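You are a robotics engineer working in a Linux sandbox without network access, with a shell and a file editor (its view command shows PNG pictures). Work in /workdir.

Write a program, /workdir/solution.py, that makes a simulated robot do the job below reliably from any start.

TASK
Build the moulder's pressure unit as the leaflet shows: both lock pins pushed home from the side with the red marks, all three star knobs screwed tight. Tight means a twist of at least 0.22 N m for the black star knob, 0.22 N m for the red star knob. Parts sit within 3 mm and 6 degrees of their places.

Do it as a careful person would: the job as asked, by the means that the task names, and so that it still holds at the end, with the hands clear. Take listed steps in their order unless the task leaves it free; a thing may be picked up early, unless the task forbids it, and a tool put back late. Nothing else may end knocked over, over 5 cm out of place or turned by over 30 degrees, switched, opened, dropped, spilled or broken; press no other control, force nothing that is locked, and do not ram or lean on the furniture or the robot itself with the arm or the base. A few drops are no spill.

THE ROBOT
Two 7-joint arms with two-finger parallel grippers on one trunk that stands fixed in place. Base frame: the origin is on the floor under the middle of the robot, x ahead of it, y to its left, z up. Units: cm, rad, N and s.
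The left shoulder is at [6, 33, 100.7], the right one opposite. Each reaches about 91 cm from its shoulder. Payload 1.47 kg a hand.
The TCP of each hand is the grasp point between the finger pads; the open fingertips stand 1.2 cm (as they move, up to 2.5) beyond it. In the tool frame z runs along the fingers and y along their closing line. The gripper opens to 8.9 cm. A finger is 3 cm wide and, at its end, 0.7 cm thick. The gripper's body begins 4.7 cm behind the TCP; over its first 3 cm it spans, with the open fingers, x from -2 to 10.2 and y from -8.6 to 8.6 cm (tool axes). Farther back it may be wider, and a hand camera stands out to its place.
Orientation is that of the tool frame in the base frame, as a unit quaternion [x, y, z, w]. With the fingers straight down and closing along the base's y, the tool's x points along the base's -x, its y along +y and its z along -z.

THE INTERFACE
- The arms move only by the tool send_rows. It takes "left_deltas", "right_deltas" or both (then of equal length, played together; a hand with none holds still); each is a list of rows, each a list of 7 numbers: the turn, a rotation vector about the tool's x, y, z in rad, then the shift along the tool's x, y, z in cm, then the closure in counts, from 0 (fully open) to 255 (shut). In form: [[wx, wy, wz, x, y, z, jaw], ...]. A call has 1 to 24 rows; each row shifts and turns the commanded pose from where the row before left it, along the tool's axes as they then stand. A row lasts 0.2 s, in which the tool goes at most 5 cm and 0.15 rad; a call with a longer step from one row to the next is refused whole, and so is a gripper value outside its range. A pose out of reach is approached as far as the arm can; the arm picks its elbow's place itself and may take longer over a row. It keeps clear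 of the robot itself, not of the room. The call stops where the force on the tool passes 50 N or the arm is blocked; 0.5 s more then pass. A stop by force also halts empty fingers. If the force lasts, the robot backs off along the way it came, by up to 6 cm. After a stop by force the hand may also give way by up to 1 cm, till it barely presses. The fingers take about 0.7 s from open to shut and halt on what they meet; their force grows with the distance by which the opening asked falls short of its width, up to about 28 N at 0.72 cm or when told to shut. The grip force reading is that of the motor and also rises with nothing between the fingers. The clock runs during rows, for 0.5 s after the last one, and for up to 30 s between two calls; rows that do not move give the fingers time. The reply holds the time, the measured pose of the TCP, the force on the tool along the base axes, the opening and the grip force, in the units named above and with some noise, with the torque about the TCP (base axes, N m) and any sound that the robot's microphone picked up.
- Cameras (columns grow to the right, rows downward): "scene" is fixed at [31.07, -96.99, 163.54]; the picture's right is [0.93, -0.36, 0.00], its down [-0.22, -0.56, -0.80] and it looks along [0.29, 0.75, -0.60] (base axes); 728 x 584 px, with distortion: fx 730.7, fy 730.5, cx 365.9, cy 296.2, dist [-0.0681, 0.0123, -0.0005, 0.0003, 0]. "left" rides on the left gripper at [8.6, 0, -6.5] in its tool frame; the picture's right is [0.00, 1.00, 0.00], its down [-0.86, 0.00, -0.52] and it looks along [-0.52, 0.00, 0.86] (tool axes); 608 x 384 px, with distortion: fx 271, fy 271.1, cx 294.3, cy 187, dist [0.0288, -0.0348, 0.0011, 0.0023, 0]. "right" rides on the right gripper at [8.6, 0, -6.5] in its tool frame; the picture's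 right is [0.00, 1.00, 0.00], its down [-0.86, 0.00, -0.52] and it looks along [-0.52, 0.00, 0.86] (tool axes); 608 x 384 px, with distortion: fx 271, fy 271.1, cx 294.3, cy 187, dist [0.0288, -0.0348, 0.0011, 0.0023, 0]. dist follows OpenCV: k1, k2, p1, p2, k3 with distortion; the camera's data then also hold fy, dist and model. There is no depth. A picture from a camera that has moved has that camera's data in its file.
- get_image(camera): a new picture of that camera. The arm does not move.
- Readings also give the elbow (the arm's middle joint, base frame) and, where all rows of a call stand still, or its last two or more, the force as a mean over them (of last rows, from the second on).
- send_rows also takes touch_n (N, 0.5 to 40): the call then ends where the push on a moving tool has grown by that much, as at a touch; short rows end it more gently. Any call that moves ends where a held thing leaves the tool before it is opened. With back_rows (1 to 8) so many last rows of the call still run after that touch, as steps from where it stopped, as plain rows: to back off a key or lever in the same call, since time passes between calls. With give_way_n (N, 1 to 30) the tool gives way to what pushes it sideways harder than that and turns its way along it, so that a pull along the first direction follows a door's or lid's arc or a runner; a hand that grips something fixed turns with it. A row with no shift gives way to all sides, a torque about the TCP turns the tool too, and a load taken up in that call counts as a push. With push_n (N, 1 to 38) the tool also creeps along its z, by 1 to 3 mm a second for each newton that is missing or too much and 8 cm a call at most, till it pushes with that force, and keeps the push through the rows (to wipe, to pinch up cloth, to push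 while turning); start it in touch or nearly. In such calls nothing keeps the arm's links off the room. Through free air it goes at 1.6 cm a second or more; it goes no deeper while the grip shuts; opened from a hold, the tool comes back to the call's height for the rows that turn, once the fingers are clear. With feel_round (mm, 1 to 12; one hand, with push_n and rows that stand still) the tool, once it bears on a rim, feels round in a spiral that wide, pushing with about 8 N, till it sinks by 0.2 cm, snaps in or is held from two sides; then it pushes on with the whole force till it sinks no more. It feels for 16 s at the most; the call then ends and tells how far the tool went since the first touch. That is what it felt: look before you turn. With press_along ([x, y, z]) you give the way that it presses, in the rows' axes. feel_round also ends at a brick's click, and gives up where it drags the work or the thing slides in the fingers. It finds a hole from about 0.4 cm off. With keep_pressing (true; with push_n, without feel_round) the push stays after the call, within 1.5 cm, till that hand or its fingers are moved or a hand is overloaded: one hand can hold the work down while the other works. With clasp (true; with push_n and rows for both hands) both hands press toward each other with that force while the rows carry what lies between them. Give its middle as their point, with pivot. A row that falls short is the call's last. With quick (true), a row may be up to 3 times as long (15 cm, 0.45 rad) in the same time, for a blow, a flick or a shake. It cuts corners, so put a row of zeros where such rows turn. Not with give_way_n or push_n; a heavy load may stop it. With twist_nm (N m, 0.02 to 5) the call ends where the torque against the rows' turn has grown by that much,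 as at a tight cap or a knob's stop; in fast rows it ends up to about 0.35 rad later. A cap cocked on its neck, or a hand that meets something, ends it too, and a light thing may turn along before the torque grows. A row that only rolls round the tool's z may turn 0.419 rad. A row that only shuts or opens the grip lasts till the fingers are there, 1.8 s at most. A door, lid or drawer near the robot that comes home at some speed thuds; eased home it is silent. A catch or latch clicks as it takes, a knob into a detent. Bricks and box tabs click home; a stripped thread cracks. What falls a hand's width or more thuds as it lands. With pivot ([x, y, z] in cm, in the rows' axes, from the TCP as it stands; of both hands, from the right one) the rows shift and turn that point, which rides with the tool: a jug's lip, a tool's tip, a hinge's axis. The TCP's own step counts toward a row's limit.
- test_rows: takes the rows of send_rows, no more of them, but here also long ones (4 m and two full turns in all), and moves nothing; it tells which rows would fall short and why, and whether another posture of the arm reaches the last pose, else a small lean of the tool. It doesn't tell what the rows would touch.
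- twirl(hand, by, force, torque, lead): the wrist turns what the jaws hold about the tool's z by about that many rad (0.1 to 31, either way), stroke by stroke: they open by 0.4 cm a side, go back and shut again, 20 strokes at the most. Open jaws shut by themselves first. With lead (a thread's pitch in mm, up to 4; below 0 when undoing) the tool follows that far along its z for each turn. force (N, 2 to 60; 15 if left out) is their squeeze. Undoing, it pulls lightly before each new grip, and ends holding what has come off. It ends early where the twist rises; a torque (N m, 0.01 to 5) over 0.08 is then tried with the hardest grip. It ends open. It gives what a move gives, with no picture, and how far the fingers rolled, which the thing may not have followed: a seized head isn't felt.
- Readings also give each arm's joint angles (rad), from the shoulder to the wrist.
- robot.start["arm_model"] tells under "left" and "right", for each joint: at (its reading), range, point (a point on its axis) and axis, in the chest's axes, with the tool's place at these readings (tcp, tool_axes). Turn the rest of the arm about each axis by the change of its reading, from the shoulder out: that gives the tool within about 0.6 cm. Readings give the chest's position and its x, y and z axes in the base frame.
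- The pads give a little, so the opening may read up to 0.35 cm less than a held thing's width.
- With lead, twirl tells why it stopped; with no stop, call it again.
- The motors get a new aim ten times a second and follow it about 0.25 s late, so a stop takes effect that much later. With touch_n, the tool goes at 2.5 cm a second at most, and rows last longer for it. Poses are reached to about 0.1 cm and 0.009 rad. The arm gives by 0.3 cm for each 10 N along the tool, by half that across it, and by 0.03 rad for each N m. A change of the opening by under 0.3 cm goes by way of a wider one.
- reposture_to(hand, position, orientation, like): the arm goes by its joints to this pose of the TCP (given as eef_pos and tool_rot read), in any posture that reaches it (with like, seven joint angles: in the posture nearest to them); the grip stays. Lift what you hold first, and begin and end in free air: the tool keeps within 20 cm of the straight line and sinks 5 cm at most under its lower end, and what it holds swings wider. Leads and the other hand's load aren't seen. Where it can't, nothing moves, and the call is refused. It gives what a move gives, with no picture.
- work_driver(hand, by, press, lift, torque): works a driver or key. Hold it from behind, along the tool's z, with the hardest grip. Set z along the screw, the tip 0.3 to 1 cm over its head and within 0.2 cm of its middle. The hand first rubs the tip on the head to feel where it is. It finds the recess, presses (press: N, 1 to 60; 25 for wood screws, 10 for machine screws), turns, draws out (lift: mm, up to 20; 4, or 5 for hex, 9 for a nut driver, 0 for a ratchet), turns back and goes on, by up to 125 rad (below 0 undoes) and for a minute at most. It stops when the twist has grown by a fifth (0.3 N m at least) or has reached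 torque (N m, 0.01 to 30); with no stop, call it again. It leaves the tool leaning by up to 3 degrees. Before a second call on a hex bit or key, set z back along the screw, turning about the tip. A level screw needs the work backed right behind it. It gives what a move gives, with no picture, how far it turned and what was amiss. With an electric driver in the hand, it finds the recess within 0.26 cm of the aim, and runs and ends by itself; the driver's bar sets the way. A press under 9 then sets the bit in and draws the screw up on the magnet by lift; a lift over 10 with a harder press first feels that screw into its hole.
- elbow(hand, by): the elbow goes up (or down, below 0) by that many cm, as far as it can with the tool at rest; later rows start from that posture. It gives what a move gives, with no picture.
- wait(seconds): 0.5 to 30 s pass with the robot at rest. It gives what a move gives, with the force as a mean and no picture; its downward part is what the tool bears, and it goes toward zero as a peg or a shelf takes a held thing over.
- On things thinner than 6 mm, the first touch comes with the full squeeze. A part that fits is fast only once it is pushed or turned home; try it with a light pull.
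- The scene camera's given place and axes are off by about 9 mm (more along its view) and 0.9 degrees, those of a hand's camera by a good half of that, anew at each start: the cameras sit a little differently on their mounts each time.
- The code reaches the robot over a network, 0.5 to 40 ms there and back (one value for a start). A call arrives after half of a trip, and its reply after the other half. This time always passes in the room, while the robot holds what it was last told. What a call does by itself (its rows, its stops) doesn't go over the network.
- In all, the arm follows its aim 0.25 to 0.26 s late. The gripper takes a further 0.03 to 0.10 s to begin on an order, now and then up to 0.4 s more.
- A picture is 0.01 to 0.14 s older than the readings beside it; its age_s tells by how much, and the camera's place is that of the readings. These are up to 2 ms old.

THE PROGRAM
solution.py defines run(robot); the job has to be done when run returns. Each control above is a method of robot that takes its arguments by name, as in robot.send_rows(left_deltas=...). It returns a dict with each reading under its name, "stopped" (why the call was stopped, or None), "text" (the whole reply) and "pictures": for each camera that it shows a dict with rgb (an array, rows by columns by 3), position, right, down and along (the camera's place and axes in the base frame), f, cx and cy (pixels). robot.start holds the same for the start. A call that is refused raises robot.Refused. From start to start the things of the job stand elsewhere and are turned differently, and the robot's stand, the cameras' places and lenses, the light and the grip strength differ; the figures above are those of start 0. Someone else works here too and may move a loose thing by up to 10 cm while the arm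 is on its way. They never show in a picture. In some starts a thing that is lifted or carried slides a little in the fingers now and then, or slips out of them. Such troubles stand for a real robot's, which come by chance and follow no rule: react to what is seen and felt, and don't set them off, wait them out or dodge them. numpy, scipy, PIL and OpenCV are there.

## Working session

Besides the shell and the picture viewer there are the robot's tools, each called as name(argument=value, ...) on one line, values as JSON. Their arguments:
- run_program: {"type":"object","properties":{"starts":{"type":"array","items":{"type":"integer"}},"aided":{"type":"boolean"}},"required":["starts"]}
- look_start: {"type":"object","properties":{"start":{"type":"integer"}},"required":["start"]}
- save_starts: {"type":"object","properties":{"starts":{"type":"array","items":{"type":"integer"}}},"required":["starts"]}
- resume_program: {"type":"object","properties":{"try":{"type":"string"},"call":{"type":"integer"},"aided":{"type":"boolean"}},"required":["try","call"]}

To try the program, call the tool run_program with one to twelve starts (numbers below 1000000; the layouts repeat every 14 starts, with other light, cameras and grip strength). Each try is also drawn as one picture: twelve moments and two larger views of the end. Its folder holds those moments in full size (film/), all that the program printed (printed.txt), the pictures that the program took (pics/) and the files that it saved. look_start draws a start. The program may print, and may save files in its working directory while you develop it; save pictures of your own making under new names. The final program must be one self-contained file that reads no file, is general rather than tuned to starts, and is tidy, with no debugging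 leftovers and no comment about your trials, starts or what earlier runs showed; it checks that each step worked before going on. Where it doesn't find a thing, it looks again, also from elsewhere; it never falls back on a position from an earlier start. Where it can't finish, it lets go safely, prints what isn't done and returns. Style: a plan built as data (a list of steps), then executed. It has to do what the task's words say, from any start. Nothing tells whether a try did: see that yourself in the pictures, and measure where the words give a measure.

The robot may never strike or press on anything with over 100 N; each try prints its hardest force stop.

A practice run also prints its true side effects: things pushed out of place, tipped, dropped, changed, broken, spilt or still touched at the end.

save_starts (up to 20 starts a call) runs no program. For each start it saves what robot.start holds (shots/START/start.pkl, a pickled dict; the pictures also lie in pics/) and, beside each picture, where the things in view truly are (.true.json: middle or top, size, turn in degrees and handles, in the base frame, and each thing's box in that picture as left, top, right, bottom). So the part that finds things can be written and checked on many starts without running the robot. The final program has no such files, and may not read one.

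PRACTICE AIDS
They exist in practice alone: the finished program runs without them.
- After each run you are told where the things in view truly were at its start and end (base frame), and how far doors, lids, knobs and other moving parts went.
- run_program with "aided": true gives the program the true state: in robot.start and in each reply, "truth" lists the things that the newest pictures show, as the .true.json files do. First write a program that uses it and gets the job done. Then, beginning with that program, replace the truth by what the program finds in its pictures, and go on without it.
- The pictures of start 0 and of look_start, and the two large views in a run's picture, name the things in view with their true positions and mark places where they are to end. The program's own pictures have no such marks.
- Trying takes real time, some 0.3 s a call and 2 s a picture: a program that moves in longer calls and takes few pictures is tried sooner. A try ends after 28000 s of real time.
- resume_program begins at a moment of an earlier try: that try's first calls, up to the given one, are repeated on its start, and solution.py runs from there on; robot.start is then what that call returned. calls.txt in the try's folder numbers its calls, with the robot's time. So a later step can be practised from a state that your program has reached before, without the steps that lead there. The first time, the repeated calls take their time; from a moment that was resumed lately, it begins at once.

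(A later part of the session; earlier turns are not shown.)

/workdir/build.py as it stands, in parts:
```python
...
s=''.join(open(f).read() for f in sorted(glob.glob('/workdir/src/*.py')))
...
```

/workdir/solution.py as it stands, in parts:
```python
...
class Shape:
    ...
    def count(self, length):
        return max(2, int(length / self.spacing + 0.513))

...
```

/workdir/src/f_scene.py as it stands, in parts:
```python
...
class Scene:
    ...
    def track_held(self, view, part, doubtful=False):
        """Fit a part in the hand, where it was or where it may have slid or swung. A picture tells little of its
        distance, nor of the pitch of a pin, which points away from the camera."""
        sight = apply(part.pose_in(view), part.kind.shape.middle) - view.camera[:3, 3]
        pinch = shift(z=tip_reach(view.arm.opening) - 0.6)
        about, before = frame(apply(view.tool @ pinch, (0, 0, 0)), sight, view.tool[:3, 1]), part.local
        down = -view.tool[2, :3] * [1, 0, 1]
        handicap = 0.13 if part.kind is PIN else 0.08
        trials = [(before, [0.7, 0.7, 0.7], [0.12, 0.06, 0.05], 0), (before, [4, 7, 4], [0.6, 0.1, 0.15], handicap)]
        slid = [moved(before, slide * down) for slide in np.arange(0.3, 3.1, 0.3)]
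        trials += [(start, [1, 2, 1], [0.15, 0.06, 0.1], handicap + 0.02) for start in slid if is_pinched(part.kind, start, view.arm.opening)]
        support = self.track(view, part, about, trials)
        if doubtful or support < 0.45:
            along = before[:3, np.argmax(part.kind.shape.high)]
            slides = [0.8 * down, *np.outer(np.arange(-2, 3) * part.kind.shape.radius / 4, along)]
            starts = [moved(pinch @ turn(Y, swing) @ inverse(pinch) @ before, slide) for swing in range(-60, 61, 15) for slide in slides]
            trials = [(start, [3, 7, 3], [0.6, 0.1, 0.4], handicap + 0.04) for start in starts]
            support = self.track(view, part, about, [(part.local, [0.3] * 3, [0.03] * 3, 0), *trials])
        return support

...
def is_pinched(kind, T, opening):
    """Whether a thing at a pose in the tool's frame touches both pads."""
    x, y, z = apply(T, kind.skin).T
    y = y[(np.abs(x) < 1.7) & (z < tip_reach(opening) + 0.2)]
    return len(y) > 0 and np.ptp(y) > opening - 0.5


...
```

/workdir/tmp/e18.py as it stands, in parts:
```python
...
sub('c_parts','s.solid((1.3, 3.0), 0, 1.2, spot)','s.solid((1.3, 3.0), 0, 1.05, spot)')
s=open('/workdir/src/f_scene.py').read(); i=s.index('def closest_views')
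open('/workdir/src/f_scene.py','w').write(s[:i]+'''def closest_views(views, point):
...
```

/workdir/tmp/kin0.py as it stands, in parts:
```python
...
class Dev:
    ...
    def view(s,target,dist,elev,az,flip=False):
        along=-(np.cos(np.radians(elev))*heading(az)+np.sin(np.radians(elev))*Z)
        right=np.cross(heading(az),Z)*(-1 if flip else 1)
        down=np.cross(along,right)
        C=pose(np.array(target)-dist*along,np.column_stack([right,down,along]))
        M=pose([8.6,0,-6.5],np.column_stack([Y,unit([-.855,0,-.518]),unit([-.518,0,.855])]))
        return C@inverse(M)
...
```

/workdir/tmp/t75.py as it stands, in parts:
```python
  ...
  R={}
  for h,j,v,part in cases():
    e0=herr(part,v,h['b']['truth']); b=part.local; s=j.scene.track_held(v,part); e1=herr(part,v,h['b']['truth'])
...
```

```bash
cd /workdir && cat src/g_planner.py
```

```text
# ---------------------------------------------------------------- choosing grips and paths

RELEASE_GAP, STAND_OFF = 1.0, 6.0
HANDY, LEAST_ROOM, GRAZE = 2.5, 0.35, 0.1
COST = operator.attrgetter("cost")
STROKE = 5.2
CARRY_STAGE, CARRY_HEIGHT, EDGE_MARGIN = 9.0, 4.2, 13.0
ASIDE = (0, -0.7, 0.7, -1.1, 1.1)


@dataclass(eq=False)
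class Grips:
    """Ways to hold a part across one width: tool poses in the part's frame, and what speaks against each.
    The fingers come to the part opened by gap."""
    width: float
    poses: np.ndarray
    costs: np.ndarray
    gap: float = 1.8


def grips(width, closing, centres, depths, alongs=(0,), rolls=(0,), spins=(0,), cost=0.0, gap=1.8):
    """All leans of the fingers round some points of a part; deep and square grips near the first point cost least."""
    poses, costs = [], []
    for spin, centre, roll, tilt, depth, along in itertools.product(spins, centres, rolls, range(-180, 180, 10), depths, alongs):
        lean = turn(Z, spin) @ frame(centre, X if closing[2] else -Z, closing) @ turn(X, roll) @ turn(Y, tilt)
        poses.append(lean @ shift(along, 0, depth - tip_reach(width)))
        shallow = (depths[0] - depth) / max(depths[0], 0.5)
        costs.append(cost + 0.5 * shallow + 0.4 * along ** 2 + abs(roll) / 15 + 0.1 * math.dist(centre, centres[0]))
    return Grips(width, np.array(poses), np.array(costs), gap)


def on_axis(*heights):
    return [(0, 0, z) for z in heights]


def bar_grips(offsets, most_strain):
    """The bar may lie at the edge of reach, so the fingers may be rolled round it and bite with their corners.
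    It swings unless they bear on enough of it, near its middle."""
    poses, costs = [], []
    for x, roll, tilt, bite in itertools.product(offsets, range(-21, 22, 3), range(-50, 51, 10), (1.4, 1.0, 0.85, 0.7, 0.6, 0.5)):
        (sin_roll, sin_tilt), (cos_roll, cos_tilt) = np.abs(np.sin(np.radians([roll, tilt]))), np.cos(np.radians([roll, tilt]))
        strain = (abs(x) + 0.5) * max(sin_tilt * cos_tilt / bite, 1 / 3)
        if strain < most_strain:
            sink = (bite - 0.5 + 1.65 * sin_roll) / cos_roll - 1.5 * sin_tilt
            lean = frame((x, 0, 0.5), -Z, Y) @ turn(X, roll) @ shift(np.clip(tilt / 25, -1, 1), 0, sink) @ turn(Y, tilt)
            poses.append(lean @ shift(z=-tip_reach(3.3)))
            costs.append(2 / bite - 2.4 + 1.2 * strain + abs(roll) / 30)
    return Grips(3.3, np.array(poses), np.array(costs), 1.1)


def usual_grips(kind):
    if kind is UPRIGHT:
        return [grips(width, closing, on_axis(6.0), (1.3, 0.6), ASIDE[:3]) for width, closing in ((1.8, X), (2.6, Y))]
    if kind is PIN:
        return [grips(1.4, Y, on_axis(0.6), (0.9, 0.6, 0.35), ASIDE)]
    if kind is GUIDE:
        return [grips(1.6, X, [(0, y, 1.6) for y in (0, -2, 2, -3, 3, -4, 4)], (1.2, 0.7, 0.3), rolls=(0, -10, 10))]
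    if kind is PLATE:
        return [grips(2.37, Y, on_axis(3.0), (0.9, 0.5, 0.2), ASIDE[:3], spins=range(0, 180, 15))]
    if kind is SLEEVE:
        return [grips(1.8, Y, on_axis(1.5), (1.0, 0.6, 0.3), ASIDE)]
    if kind is BAR:
        return [bar_grips((0, -1, 1, -2, 2), 1.3)]
    if kind is WASHER:
        return [grips(2.6, Y, on_axis(0.25), (0.6, 0.35, 0.15, 0.03), ASIDE)]
    return [grips(4.15, Y, on_axis(2.0), (1.2, 0.7, 0.4), (0, -0.5, 0.5)), grips(2.0, Y, on_axis(0.6), (0.7, 0.4), ASIDE[1:], cost=0.5)]


def other_grips(kind):
    """Grips for a part that lies awkwardly."""
    if kind is UPRIGHT:
        return [grips(width, closing, on_axis(5, 6.3, 3.5, 2, 1), (1.0, 0.5, 0.1), ASIDE) for width, closing in ((1.8, X), (2.6, Y))]
    if kind is PIN:
        return [grips(0.56, Y, on_axis(2.9, 3.7, 4.5), (0.6, 0.3, 0.15), ASIDE, cost=1),
                *(grips(5.3, closing, on_axis(2.65), (0.6, 0.25), ASIDE[:3], cost=1) for closing in (Z, -Z))]
    if kind is GUIDE:
        return [grips(2.18, Z, [(0, y, 1.09) for y in (0, -2, 2, -3.5, 3.5, -4.7, 4.7, -5.7, 5.7)], (0.6, 0.2, -0.2, -0.5))]
    if kind is PLATE:
        return [grips(0.75, Y, on_axis(6.5, 7.5), (1.2, 0.6), spins=range(0, 180, 15), cost=1)]
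    if kind is SLEEVE:
        return [grips(SLEEVE_LENGTH, Z, on_axis(SLEEVE_LENGTH / 2), (0.7, 0.3), ASIDE[:3], cost=1)]
    if kind is WASHER:
        return [grips(2.6, Y, on_axis(0.25), (0.1, 0), (-1.3, 1.3), cost=1)]
    return [bar_grips((-3, 3, -4, 4), 1.7)] if kind is BAR else []


@functools.cache
def grips_for(kind):
    """The usual grips; then, at more cost, the others, and all of them with the fingers barely open."""
    usual, other = usual_grips(kind), other_grips(kind)
    return usual + [replace(g, costs=g.costs + 1.5) for g in other] + [replace(g, costs=g.costs + 2.5, gap=0.6) for g in usual + other]


@functools.cache
def pushes():
    """Tool poses, in a pin's frame, in which the shut fingers touch its head from behind with their foremost edge.
    They touch it low, lest they ride over it and tip it."""
    poses, costs = [], []
    for spin, lean, low in itertools.product((0, 90, 180, 270), (-40, -30, -20, -10, *range(0, 61, 5)), (0.35, 0.15, -0.05)):
        edge = shift(x=-low) @ frame((0, 0, 0), -X, Y) @ turn(Y, lean)
        poses.append(edge @ shift(-0.8 if spin % 180 else -1.5, 0, -tip_reach(0)) @ turn(Z, spin))
        costs.append(2 * (0.35 - low) + abs(lean - 15) / 40 + 2 * (lean < 0))
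    return Grips(0.1, np.array(poses), np.array(costs), 0.0)


@functools.cache
def presses():
    """Tool poses in which the shut fingers stand on the origin with a corner."""
    tips, poses = np.array(list(itertools.product((-1.5, 1.5), (-0.75, 0.75), [tip_reach(0)]))), []
    for towards, tilt, spin in itertools.product(range(0, 360, 20), (4, 12, 22, 35, 50), range(0, 360, 30)):
        lean = leaning((0, 0, 0), towards, tilt) @ turn(Z, spin)
        corners = apply(lean, tips)
        poses += [moved(lean, -corner) for corner in corners if corner[2] < corners[:, 2].min() + 0.01]
    return Grips(0.1, np.array(poses), np.zeros(len(poses)), 0.0)


@functools.cache
def hand_points(opening, corners_only=False):
    """Points on the hand, and the room that each should keep: the more, the farther from the fingertips, and most
    before the lens."""
    shapes = (finger_shape(opening), 0.6), (housing_shape(), 1.2)
    signs = np.array([[1, 1, 1], [1, -1, 1], [-1, 1, 1], [-1, -1, 1]])
    points = np.vstack([(s.centres[~s.round, None] + s.halves[~s.round, None] * signs).reshape(-1, 3) if corners_only
                        else s.skin(spacing) for s, spacing in shapes])
    wanted = np.interp(-points[:, 2], [-1, 0, 4.7, 12, 24], [0.45, 0.5, 1.2, 1.5, 3.0])
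    return np.vstack([points, apply(CAMERA, 0.5 * Z)]), np.append(wanted, 6.0)


def backed(tool, distance):
    return tool @ shift(z=-distance)


def cheapest(rough, exact, most=100, best=(np.inf, None)):
    """The cost and result of the best choice; exact(index) gives both, and a cost no lower than the rough one."""
    for index in np.argsort(rough)[:most]:
        if rough[index] >= best[0]:
            break
        best = min(best, exact(index), key=FIRST)
    return best


@dataclass
class Carry:
    """How an arm takes a part (grip: the tool in the part's frame) and how its tool stands when the part is home."""
    cost: float
    arm: Arm
    part: Body
    grips: Grips
    grip: np.ndarray
    goal: np.ndarray


@dataclass
class Leg:
    """A carry on a part's way, to its own seat or to a stopover; with no stop, the part is dragged or shoved."""
    cost: float
    stop: Seat
    carry: Carry


class Planner:
    def __init__(self, scene):
        self.scene = scene
        self.picks = {}

    def room(self, tools, opening, skip=None, load=None, extra=0.0):
        """The least room round the hand and its load at the tool poses, as a share of what they should keep."""
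        points, wanted = hand_points(round(opening, 1))
        if load is not None:
            points = np.vstack([points, apply(load.local, load.kind.skin)])
            wanted = np.pad(wanted, (0, len(load.kind.skin)), constant_values=1.0)
        return (self.scene.distance(apply_each(np.reshape(tools, (-1, 4, 4)), points) + GRAZE * Z, skip) / (wanted + extra)).min()

    def awkwardness(self, arm, tools, width, gap):
        """What speaks against each tool pose: its lean, the arm's stretch, and things near the hand."""
        flat = tools.reshape(-1, 4, 4)
        lift, roll = np.degrees(np.arcsin(flat[:, 2, :2].clip(-1, 1))).T
        spare = arm.spare_reach(flat)
        wrist = angle_between(np.cross(Z, flat[:, :3, 1]), (flat[:, :3, 3] - arm.shoulder) * [1, 1, 0])
        costs = ((lift - 20) / 35) ** 2 + (roll / 25) ** 2 + (np.maximum(4 - spare, 0) / 4) ** 2 + (wrist / 160) ** 4
        possible = np.flatnonzero((flat[:, 2, 2] < -0.3) & (spare > 0.5) & (np.abs(roll) < 40))
        points, wanted = hand_points(round(width + gap, 1), True)
        points = apply_each(flat[possible], points + (tip_reach(width) - tip_reach(width + gap)) * Z)
        room = (self.scene.distance(points + GRAZE * Z) / wanted).min(1)
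        result = np.full(len(flat), np.inf)
        result[possible] = costs[possible] + np.where(room < LEAST_ROOM, np.inf, np.maximum(0, 1 - room))
        result[possible] += 0.15 * self.scene.behind_board(points).max(1)
        return result.reshape(tools.shape[:-2])

    def best_pose(self, arm, tools, rough, width, gap, path, part=None, most=6):
        """The cost and index of the best tool pose that the arm reaches, and can come to or leave along a path of
        shifts with the fingers at width, and along its z with the fingers opened by gap. Strikes out poses that fail."""
        def exact(index):
            tool = tools[index]
            holding = [moved(tool, offset) for offset in (np.zeros(3), *path)]
            leaving = [backed(tool, share * STAND_OFF) for share in (0, 0.25, 0.6, 1)]
            room = self.room(leaving, width + gap)
            if room < LEAST_ROOM or self.room(holding, width, part) < 0 or not arm.solve([tool, holding[-1], leaving[-1]])[1].all():
                rough[index] = np.inf
            return rough[index] + 0.6 * max(0, 0.9 - room), index

        return cheapest(rough, exact, most)

    def seat_poses(self, seat):
        """The poses in which a part is let go at a seat, and shifts back from there along its way."""
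        place, way = self.scene.locate(seat)
        return place @ seat.kind.alike, [-share * (seat.depth + 1 - seat.short) * way for share in (0.5, 1)]

    def pick_costs(self, arm, part, choices):
        """The tool poses of some grips on a part as it lies, by grip and by like turn, and what speaks against each."""
        key = arm, choices, part.local.tobytes()
        if key not in self.picks:
            level = frame(part.local[:3, 3], part.local[:3, 2], np.cross(Z, part.local[:3, 2]) + 0.05 * Y)
            tools = (level if part.kind.round else part.local) @ part.kind.alike @ choices.poses[:, None]
            self.picks[key] = tools, self.awkwardness(arm, tools, choices.width, choices.gap)
        return self.picks[key]

    def carry(self, arms, part, seat, limit=np.inf):
        """The best way to bring a part to a seat in one grip, at less cost than the limit; or None."""
        (homes, path), best = self.seat_poses(seat), (limit, None)
        for choices, arm in itertools.product(grips_for(part.kind), arms):
            if choices.costs.min() >= best[0]:
                continue
            (picks, pick_costs), places = self.pick_costs(arm, part, choices), homes @ choices.poses[:, None]
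            usable = choices.costs + pick_costs.min(1) < best[0]
            place_costs = np.full(places.shape[:2], np.inf)
            with self.scene.without(part):
                place_costs[usable] = self.awkwardness(arm, places[usable], choices.width, RELEASE_GAP)

            def exact(g):
                pick_cost, i = self.best_pose(arm, picks[g], pick_costs[g], choices.width, choices.gap, [2 * Z], part)
                if i is not None:
                    with self.scene.without(part):
                        place_cost, j = self.best_pose(arm, places[g], place_costs[g], choices.width, RELEASE_GAP, path)
                    if j is not None:
                        cost = choices.costs[g] + pick_cost + place_cost
                        return cost, Carry(cost, arm, part, choices, inverse(part.local) @ picks[g, i], places[g, j])
                return np.inf, None

            best = cheapest(choices.costs + pick_costs.min(1) + place_costs.min(1), exact, best=best)
        return best[1]

    def goal(self, arm, seat):
        """The best tool pose in which the part in the hand is at a seat, or None."""
        homes, path = self.seat_poses(seat)
        tools = homes @ inverse(arm.held.local)
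        rough = self.awkwardness(arm, tools, arm.held_width, RELEASE_GAP)
        index = self.best_pose(arm, tools, rough, arm.held_width, RELEASE_GAP, path)[1]
        return None if index is None else tools[index]

    def push(self, arms, pin, seat):
        """The best way to push a pin home with shut fingers, or None."""
        home, way = pin.parent.pose_in() @ seat.home, self.scene.locate(seat)[1]
        choices, found = pushes(), []
        path = [-back * way for back in (1.5, seat.short + 1.5)]
        tools = (home @ PIN.alike @ choices.poses[:, None]).reshape(-1, 4, 4)
        for arm in arms:
            with self.scene.without(pin):
                rough = self.awkwardness(arm, tools, choices.width, 0) + np.repeat(choices.costs, len(PIN.alike))
                cost, index = self.best_pose(arm, tools, rough, choices.width, 0, path, most=48)
            if index is not None:
                found.append(Carry(cost, arm, pin, choices, inverse(home) @ tools[index], tools[index]))
        return min(found, key=COST, default=None)

    def over_knob(self, arms, centre):
        """The arm and tool pose, as upright as can be, from which a knob's star can be turned far."""
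        for tilt in range(0, 19, 3):
            tools = [backed(leaning(centre, arm.bearing(centre), tilt), tip_reach(4.15) - 1.0) for arm in arms]
            spare = [arm.spare_reach(np.array([tool, backed(tool, STAND_OFF)])).min() for arm, tool in zip(arms, tools)]
            if max(spare) > 0.7:
                return arms[np.argmax(spare)], tools[np.argmax(spare)] @ turn(Z, -np.degrees(STROKE / 2))
        raise Trouble("the knob is out of reach")

    def free_seats(self, arms, part):
        """Seats on the board with room for the part and a hand: a list for each way of lying and spot. The handiest
        come first, then those that both arms reach."""
        kind, board = part.kind, self.scene.board.local
        skins = {body: apply(inverse(board) @ body.pose_in(), body.kind.skin) for body in self.scene.bodies if body is not part}
        things = KDTree(np.vstack([*skins.values(), BOARD.skin[BOARD.skin[:, 2] > 0]])[:, :2])
        spots = np.stack(np.meshgrid(np.arange(-36, 37, 2.0), np.arange(-12, 13, 2.0), [0]), -1).reshape(-1, 3)
        places, by_bed = apply(board, spots), KDTree(skins[self.scene.one(BED)]).query(spots)[0]
        stretch = np.abs([np.linalg.norm((places - arm.shoulder)[:, :2], axis=1) - 62 for arm in arms])
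        far = np.linalg.norm(places - part.pose_in()[:3, 3], axis=1)
        rough = 0.2 * stretch.min(0) + 0.1 * stretch.max(0) + np.maximum(0, 9 - by_bed) + 0.05 * far
        for rest in kind.rests:
            lays = np.array([turn(Z, yaw) @ kind.lying(rest) for yaw in range(0, rest[2], 45)])
            outlines = spots[:, None, None, :2] + apply_each(lays, spread_out(kind.skin, 40))[..., :2]
            free = things.query(outlines)[0].min(2)
            costs = rough[:, None] + np.where(free > 1, 3 * np.maximum(0, 4 - free), np.inf)
            for _ in range(4):
                best = costs.min(1).argmin()
                yield [Seat(kind, BOARD, moved(lay, spots[best]), 0, lean=lean)
                       for lay in lays[costs[best] < costs[best].min() + 5] for lean in kind.leans]
                costs += np.where(np.linalg.norm(spots - spots[best], axis=1) < 8, np.inf, 0.2 * stretch.max(0))[:, None]

    def onward_cost(self, arms, part, lay, seat, limit):
        """What the carry to a seat would cost if the part lay otherwise."""
        lay, part.local = part.local, lay
        carry = self.carry(arms, part, seat, limit)
        part.local = lay
        return carry.cost if carry else np.inf

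    def drags(self, arms, bar, seat):
        """Legs that draw the bar lengthwise by its leading end, to where its middle is easier to hold."""
        ends, top = bar_grips((-11.5, -10, 10, 11.5), 9), BAR.skin[BAR.skin[:, 2] > 0.9]
        tools = (bar.local @ BAR.alike @ ends.poses[:, None]).reshape(-1, 4, 4)
        for arm, slide in itertools.product(arms, (-16, -12, -8, 8, 12, 16)):
            offset = slide * bar.local[:3, 0] * [1, 1, 0]
            if self.scene.distance(apply(bar.local, top) + offset + 0.15 * Z, bar).min() > 0.9:
                rough = self.awkwardness(arm, tools, ends.width, ends.gap) + np.repeat(ends.costs, len(BAR.alike))
                rough[(tools - bar.local)[:, :3, 3] @ offset < 0] = np.inf
                cost, index = self.best_pose(arm, tools, rough, ends.width, ends.gap, [offset / 2, offset], bar, 200)
                if index is not None:
                    onward = self.onward_cost(arms, bar, moved(bar.local, offset - 0.3 * Z), seat, np.inf)
                    carry = Carry(cost, arm, bar, ends, inverse(bar.local) @ tools[index], moved(tools[index], offset))
                    yield Leg(onward + 0.2 * cost - 1.5, None, carry)

    def shove(self, arms, part):
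        """The best way to push a part with shut fingers, or to draw it along under them, to where it has more room; or None."""
        scene, skin = self.scene, apply(part.local, part.kind.skin)
        middle = skin.mean(0)
        things = np.vstack([apply(body.pose_in(), body.kind.skin) for body in scene.bodies if body is not part])
        things = KDTree(things[things[:, 2] > skin[:, 2].min() + 0.3, :2])
        lengthwise = np.linalg.svd((skin - middle)[:, :2], full_matrices=False)[2][0]
        angles = np.r_[yaw_of(scene.one(BED).local) + np.arange(0, 360, 30),
                       np.degrees(math.atan2(*lengthwise[::-1])) + np.arange(0, 360, 90)]
        offsets = np.array([length * heading(angle) for angle in angles for length in (2, 3, 4.5, 7)])

        def drawback(offset):
            end = middle + offset
            track = skin + np.linspace(0, 1, 12)[1:, None, None] * offset + 0.3 * Z
            if scene.distance(track, part).min() < -0.15 or end[0] < min(WORKSPACE[0, 0] + 7, middle[0]):
                return np.inf
            room = np.minimum(things.query((skin + offset)[:, :2])[0], 3)
            stretch = min(np.linalg.norm((end - arm.shoulder)[:2]) for arm in arms)
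            return 12 - 2 * room.mean() - 2 * room.min() + 0.1 * np.linalg.norm(offset) + 0.5 * max(0, stretch - 68)

        rough = np.array([drawback(offset) for offset in offsets])

        def behind(way):
            across = np.cross(way, Z)
            strip = skin[np.abs((skin - middle) @ across) < 0.8]
            rear = strip[strip @ way < (strip @ way).min() + 0.3].mean(0)
            return [frame(rear - back * way + aside * across, way, across) @ turn(Z, roll)
                    for back, aside, roll in itertools.product((0.6, 1.2), (0, -0.6, 0.6), (0, -20, 20))]

        def above(offset):
            spots = [middle + 0.9 * apply(turn(Z, angle), unit(offset)) for angle in (0, -70, 70)]
            tops = np.array([skin[np.argmax(skin[:, 2] - 2 * np.linalg.norm((skin - spot)[:, :2], axis=1))] for spot in spots])
            borne = skin[scene.distance((skin + offset) * [1, 1, 0] + (skin[:, 2].min() - 0.4) * Z, part) < -0.2]
            return [pose(top + 0.6 * Z) for top in tops if np.ptp(skin[:, 2]) < 3 and is_over(top, borne, 0.05)]

        def exact(index):
            way, found = unit(offsets[index]), []
            methods = (pushes(), behind(way), 0.8 * way), (presses(), above(offsets[index]), -0.6 * Z)
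            for arm, (choices, starts, lead) in itertools.product(arms, (method for method in methods if method[1])):
                tools = (np.array(starts)[:, None] @ choices.poses).reshape(-1, 4, 4)
                path = [lead + share * offsets[index] for share in (0, 0.25, 0.5, 0.75, 1)]
                costs = self.awkwardness(arm, tools, choices.width, 0) + np.tile(choices.costs, len(starts))
                cost, i = self.best_pose(arm, tools, costs, choices.width, 0, path, part, 60)
                if i is not None:
                    cost = rough[index] + 0.3 * cost
                    found.append((cost, Carry(cost, arm, part, choices, inverse(part.local) @ tools[i], moved(tools[i], path[-1]))))
            return min(found, key=FIRST, default=(np.inf, None))

        return cheapest(rough, exact, 32)[1]

    def stopovers(self, arms, part, seat, limit):
        """Legs that carry a part to a free spot, to be taken anew from there; the handiest first."""
        for stops in self.free_seats(arms, part):
            carries = {stop: carry for stop in stops if (carry := self.carry(arms, part, stop, limit + 1))}
            for stop, carry in sorted(carries.items(), key=lambda item: item[1].cost):
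                onward = self.onward_cost(arms, part, self.scene.board.local @ stop.home, seat, min(limit, 2 * HANDY))
                yield Leg(max(onward, carry.cost - 1), stop, carry)

    def next_leg(self, arms, parts, seat):
        """The best next leg for one of the parts on its way to a seat."""
        self.picks.clear()
        direct = min(filter(None, (self.carry(arms, part, seat) for part in parts)), key=COST, default=None)
        part, best = (direct.part, Leg(direct.cost - 1.5, seat, direct)) if direct else (parts[0], Leg(np.inf, None, None))
        if best.cost > HANDY and part.kind is BAR:
            best = min([best, *self.drags(arms, part, seat)], key=COST)
        detours = itertools.islice(self.stopovers(arms, part, seat, best.cost), 16)
        while best.cost > HANDY + 0.5 * (best.stop is not seat) and (leg := next(detours, None)):
            best = min(best, leg, key=COST) if best.carry else leg
        best.carry = best.carry or self.shove(arms, part)
        if best.carry is None:
            raise Trouble(f"there is no way to take the {part.kind.name}")
        return best

    def raised(self, arm, tool, rise, like=None):
        """A reachable pose so far above the tool, drawn back as far as is needed; and its joint angles."""
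        inward = unit((arm.shoulder - tool[:3, 3]) * [1, 1, 0])
        tools = np.array([moved(tool, rise * Z + back * inward) for back in np.linspace(0, 0.8 * rise, 7)])
        joints, reached = arm.solve(tools, like)
        depth = self.scene.behind_board(apply_each(tools, hand_points(FULL_OPENING, True)[0])).max(1)
        index = np.argmin(np.where(reached, depth + 0.01 * np.arange(7), np.inf))
        return (tools[index], joints[index]) if reached.any() else None

    def is_clear(self, arm, first, last, samples):
        """Whether the hand and its load keep well clear of things as the joints go from one posture to another."""
        path = arm.forward(np.linspace(first, last, samples))[0]
        low = apply_each(path, hand_points(round(arm.opening, 1), True)[0])[..., 2].min()
        return low > BOARD_TOP + (3.0 if arm.held else 7.0) and all(
            self.room(tools, arm.opening, load=arm.held, extra=1.8) > 1 for tools in (path[[0, -1]], path))

    def route(self, arm, target):
        """Poses with their joint angles: one to rise to, and those to swing through to above the target."""
        rises = (0, 3, 6, 10, 14, 19)
        starts = [self.raised(arm, arm.aim, rise, arm.joints) for rise in rises]
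        ends = [self.raised(arm, target, rise) for rise in rises]
        for a, b in sorted(itertools.product(range(len(rises)), repeat=2), key=sum):
            if starts[a] and ends[b] and self.is_clear(arm, starts[a][1], ends[b][1], 30):
                return self.low_route(arm, starts[:a + 1], ends[:b + 1]) if arm.held else [starts[a], ends[b]]
        raise Trouble(f"the {arm.side} arm has no free path")

    def low_route(self, arm, starts, ends):
        """A route for a load, made from the clear one between the last of the starts and of the ends. It goes in short
        stages, low and away from the table's edge, so that a part that slips stays on the table."""
        count = int(gap(starts[-1][0], ends[-1][0])[0] / CARRY_STAGE) + 2
        postures = np.linspace(starts[-1][1], ends[-1][1], count)[1:-1]
        stages = [starts[-1], *zip(arm.forward(postures)[0], postures), ends[-1]]
        inland = self.scene.board.local[0, 3] + TABLE_ROUND_BOARD[0, 0] + EDGE_MARGIN

        def variants(tool, posture):
            tools = np.array([moved(tool, (ahead, 0, -down)) for ahead in (0, 3, 6) for down in np.arange(0, 16, 1.5)])
            joints, reached = arm.solve(tools, posture)
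            x, _, z = apply_each(tools @ arm.held.local, arm.held.kind.skin).min(1).T
            risk = z + 1.5 * np.maximum(inland - x, 0)
            better = reached & (risk < risk[0]) & (z > BOARD_TOP + CARRY_HEIGHT)
            return [(tools[i], joints[i]) for i in np.argsort(risk, kind="stable") if better[i]]

        def joins(stage, other):
            return gap(stage[0], other[0])[0] < 1.5 * CARRY_STAGE and self.is_clear(arm, stage[1], other[1], 7)

        for k, choices in 2 * list(enumerate([starts, *itertools.starmap(variants, stages[1:-1]), ends])):
            neighbours = stages[:k][-1:] + stages[k + 1:k + 2]
            stages[k] = next((choice for choice in choices if choice and all(joins(choice, other) for other in neighbours)), stages[k])
        return stages

    def viewpoints(self, arm, point):
        """Tool poses from which the camera sees a point from different sides."""
        found = []
        for bearing, tilt in ((0, 12), (-65, 35), (65, 35), (0, 52), (-35, 48), (35, 48)):
            lean = leaning((0, 0, 0), arm.bearing(point) + bearing, tilt)
            camera = lean @ CAMERA
            tools = np.array([moved(lean, point - distance * camera[:3, 2] - camera[:3, 3]) for distance in (27, 29, 32)])
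            found += [tool for tool in tools[arm.solve(tools)[1]] if self.room(tool, FULL_OPENING, extra=2.0) > 1][:1]
        return found
```

```bash
cd /workdir && export OMP_NUM_THREADS=1 OPENBLAS_NUM_THREADS=1 && python - <<'EOF'
p='src/f_scene.py'; s=open(p).read()
a='''        trials += [(start, [1, 2, 1], [0.15, 0.06, 0.1], handicap + 0.02) for start in slid if is_pinched(part.kind, start, view.arm.opening)]
'''
b='''        trials += [(start, [1, 2, 1], [0.15, 0.06, 0.1], handicap + 0.02)
                   for start in slid if is_pinched(part.kind, start, view.arm.opening)]
'''
assert s.count(a)==1
open(p,'w').write(s.replace(a,b))
EOF
sed -e 's/for h,j,v,part in cases():/for h,j,v,part in cases([PIN]):/' tmp/t75.py > tmp/t79.py && python tmp/t79.py && python build.py && python tmp/unused.py; diff solution.py tmp/solution_025.py
```

```text
lock pin 68 prior [0.04 0.1  0.18 0.05 0.09 0.14] fitted [0.04 0.09 0.16 0.03 0.09 0.14]
[[ -0.26  -0.05   0.04  -0.     0.74   0.08   3.85 307.    40.     0.  ]
 [ -0.02   0.22   0.01   0.16   0.81   0.05   0.42 311.    38.     0.  ]
 [ -0.28  -0.43  -0.21  -0.44   0.49   0.11   1.62 400.    44.     0.  ]
 [  0.11  -0.    -0.23   0.15   0.72   0.44   0.71 406.    40.     0.  ]
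 [  0.36   0.08  -0.11  -0.11   0.71   0.04   5.39 411.    41.     0.  ]]
2354 lines
unused ['__post_init__']
attrs set()
longest 140 0
1364c1364
<         distance, nor of the pitch of a pin, which points away from the camera."""
---
>         distance."""
1369,1370c1369
<         handicap = 0.13 if part.kind is PIN else 0.08
<         trials = [(before, [0.7, 0.7, 0.7], [0.12, 0.06, 0.05], 0), (before, [4, 7, 4], [0.6, 0.1, 0.15], handicap)]
---
>         trials = [(before, [0.7, 0.7, 0.7], [0.12, 0.06, 0.05], 0), (before, [4, 7, 4], [0.6, 0.1, 0.15], 0.08)]
1372,1373c1371
<         trials += [(start, [1, 2, 1], [0.15, 0.06, 0.1], handicap + 0.02)
<                    for start in slid if is_pinched(part.kind, start, view.arm.opening)]
---
>         trials += [(start, [1, 2, 1], [0.15, 0.06, 0.1], 0.1) for start in slid if is_pinched(part.kind, start, view.arm.opening)]
1379c1377
<             trials = [(start, [3, 7, 3], [0.6, 0.1, 0.4], handicap + 0.04) for start in starts]
---
>             trials = [(start, [3, 7, 3], [0.6, 0.1, 0.4], 0.12) for start in starts]
```

```bash
cd /workdir && cp solution.py tmp/solution_026.py && cp -r src tmp/src_026
```

```text
(no output)
```

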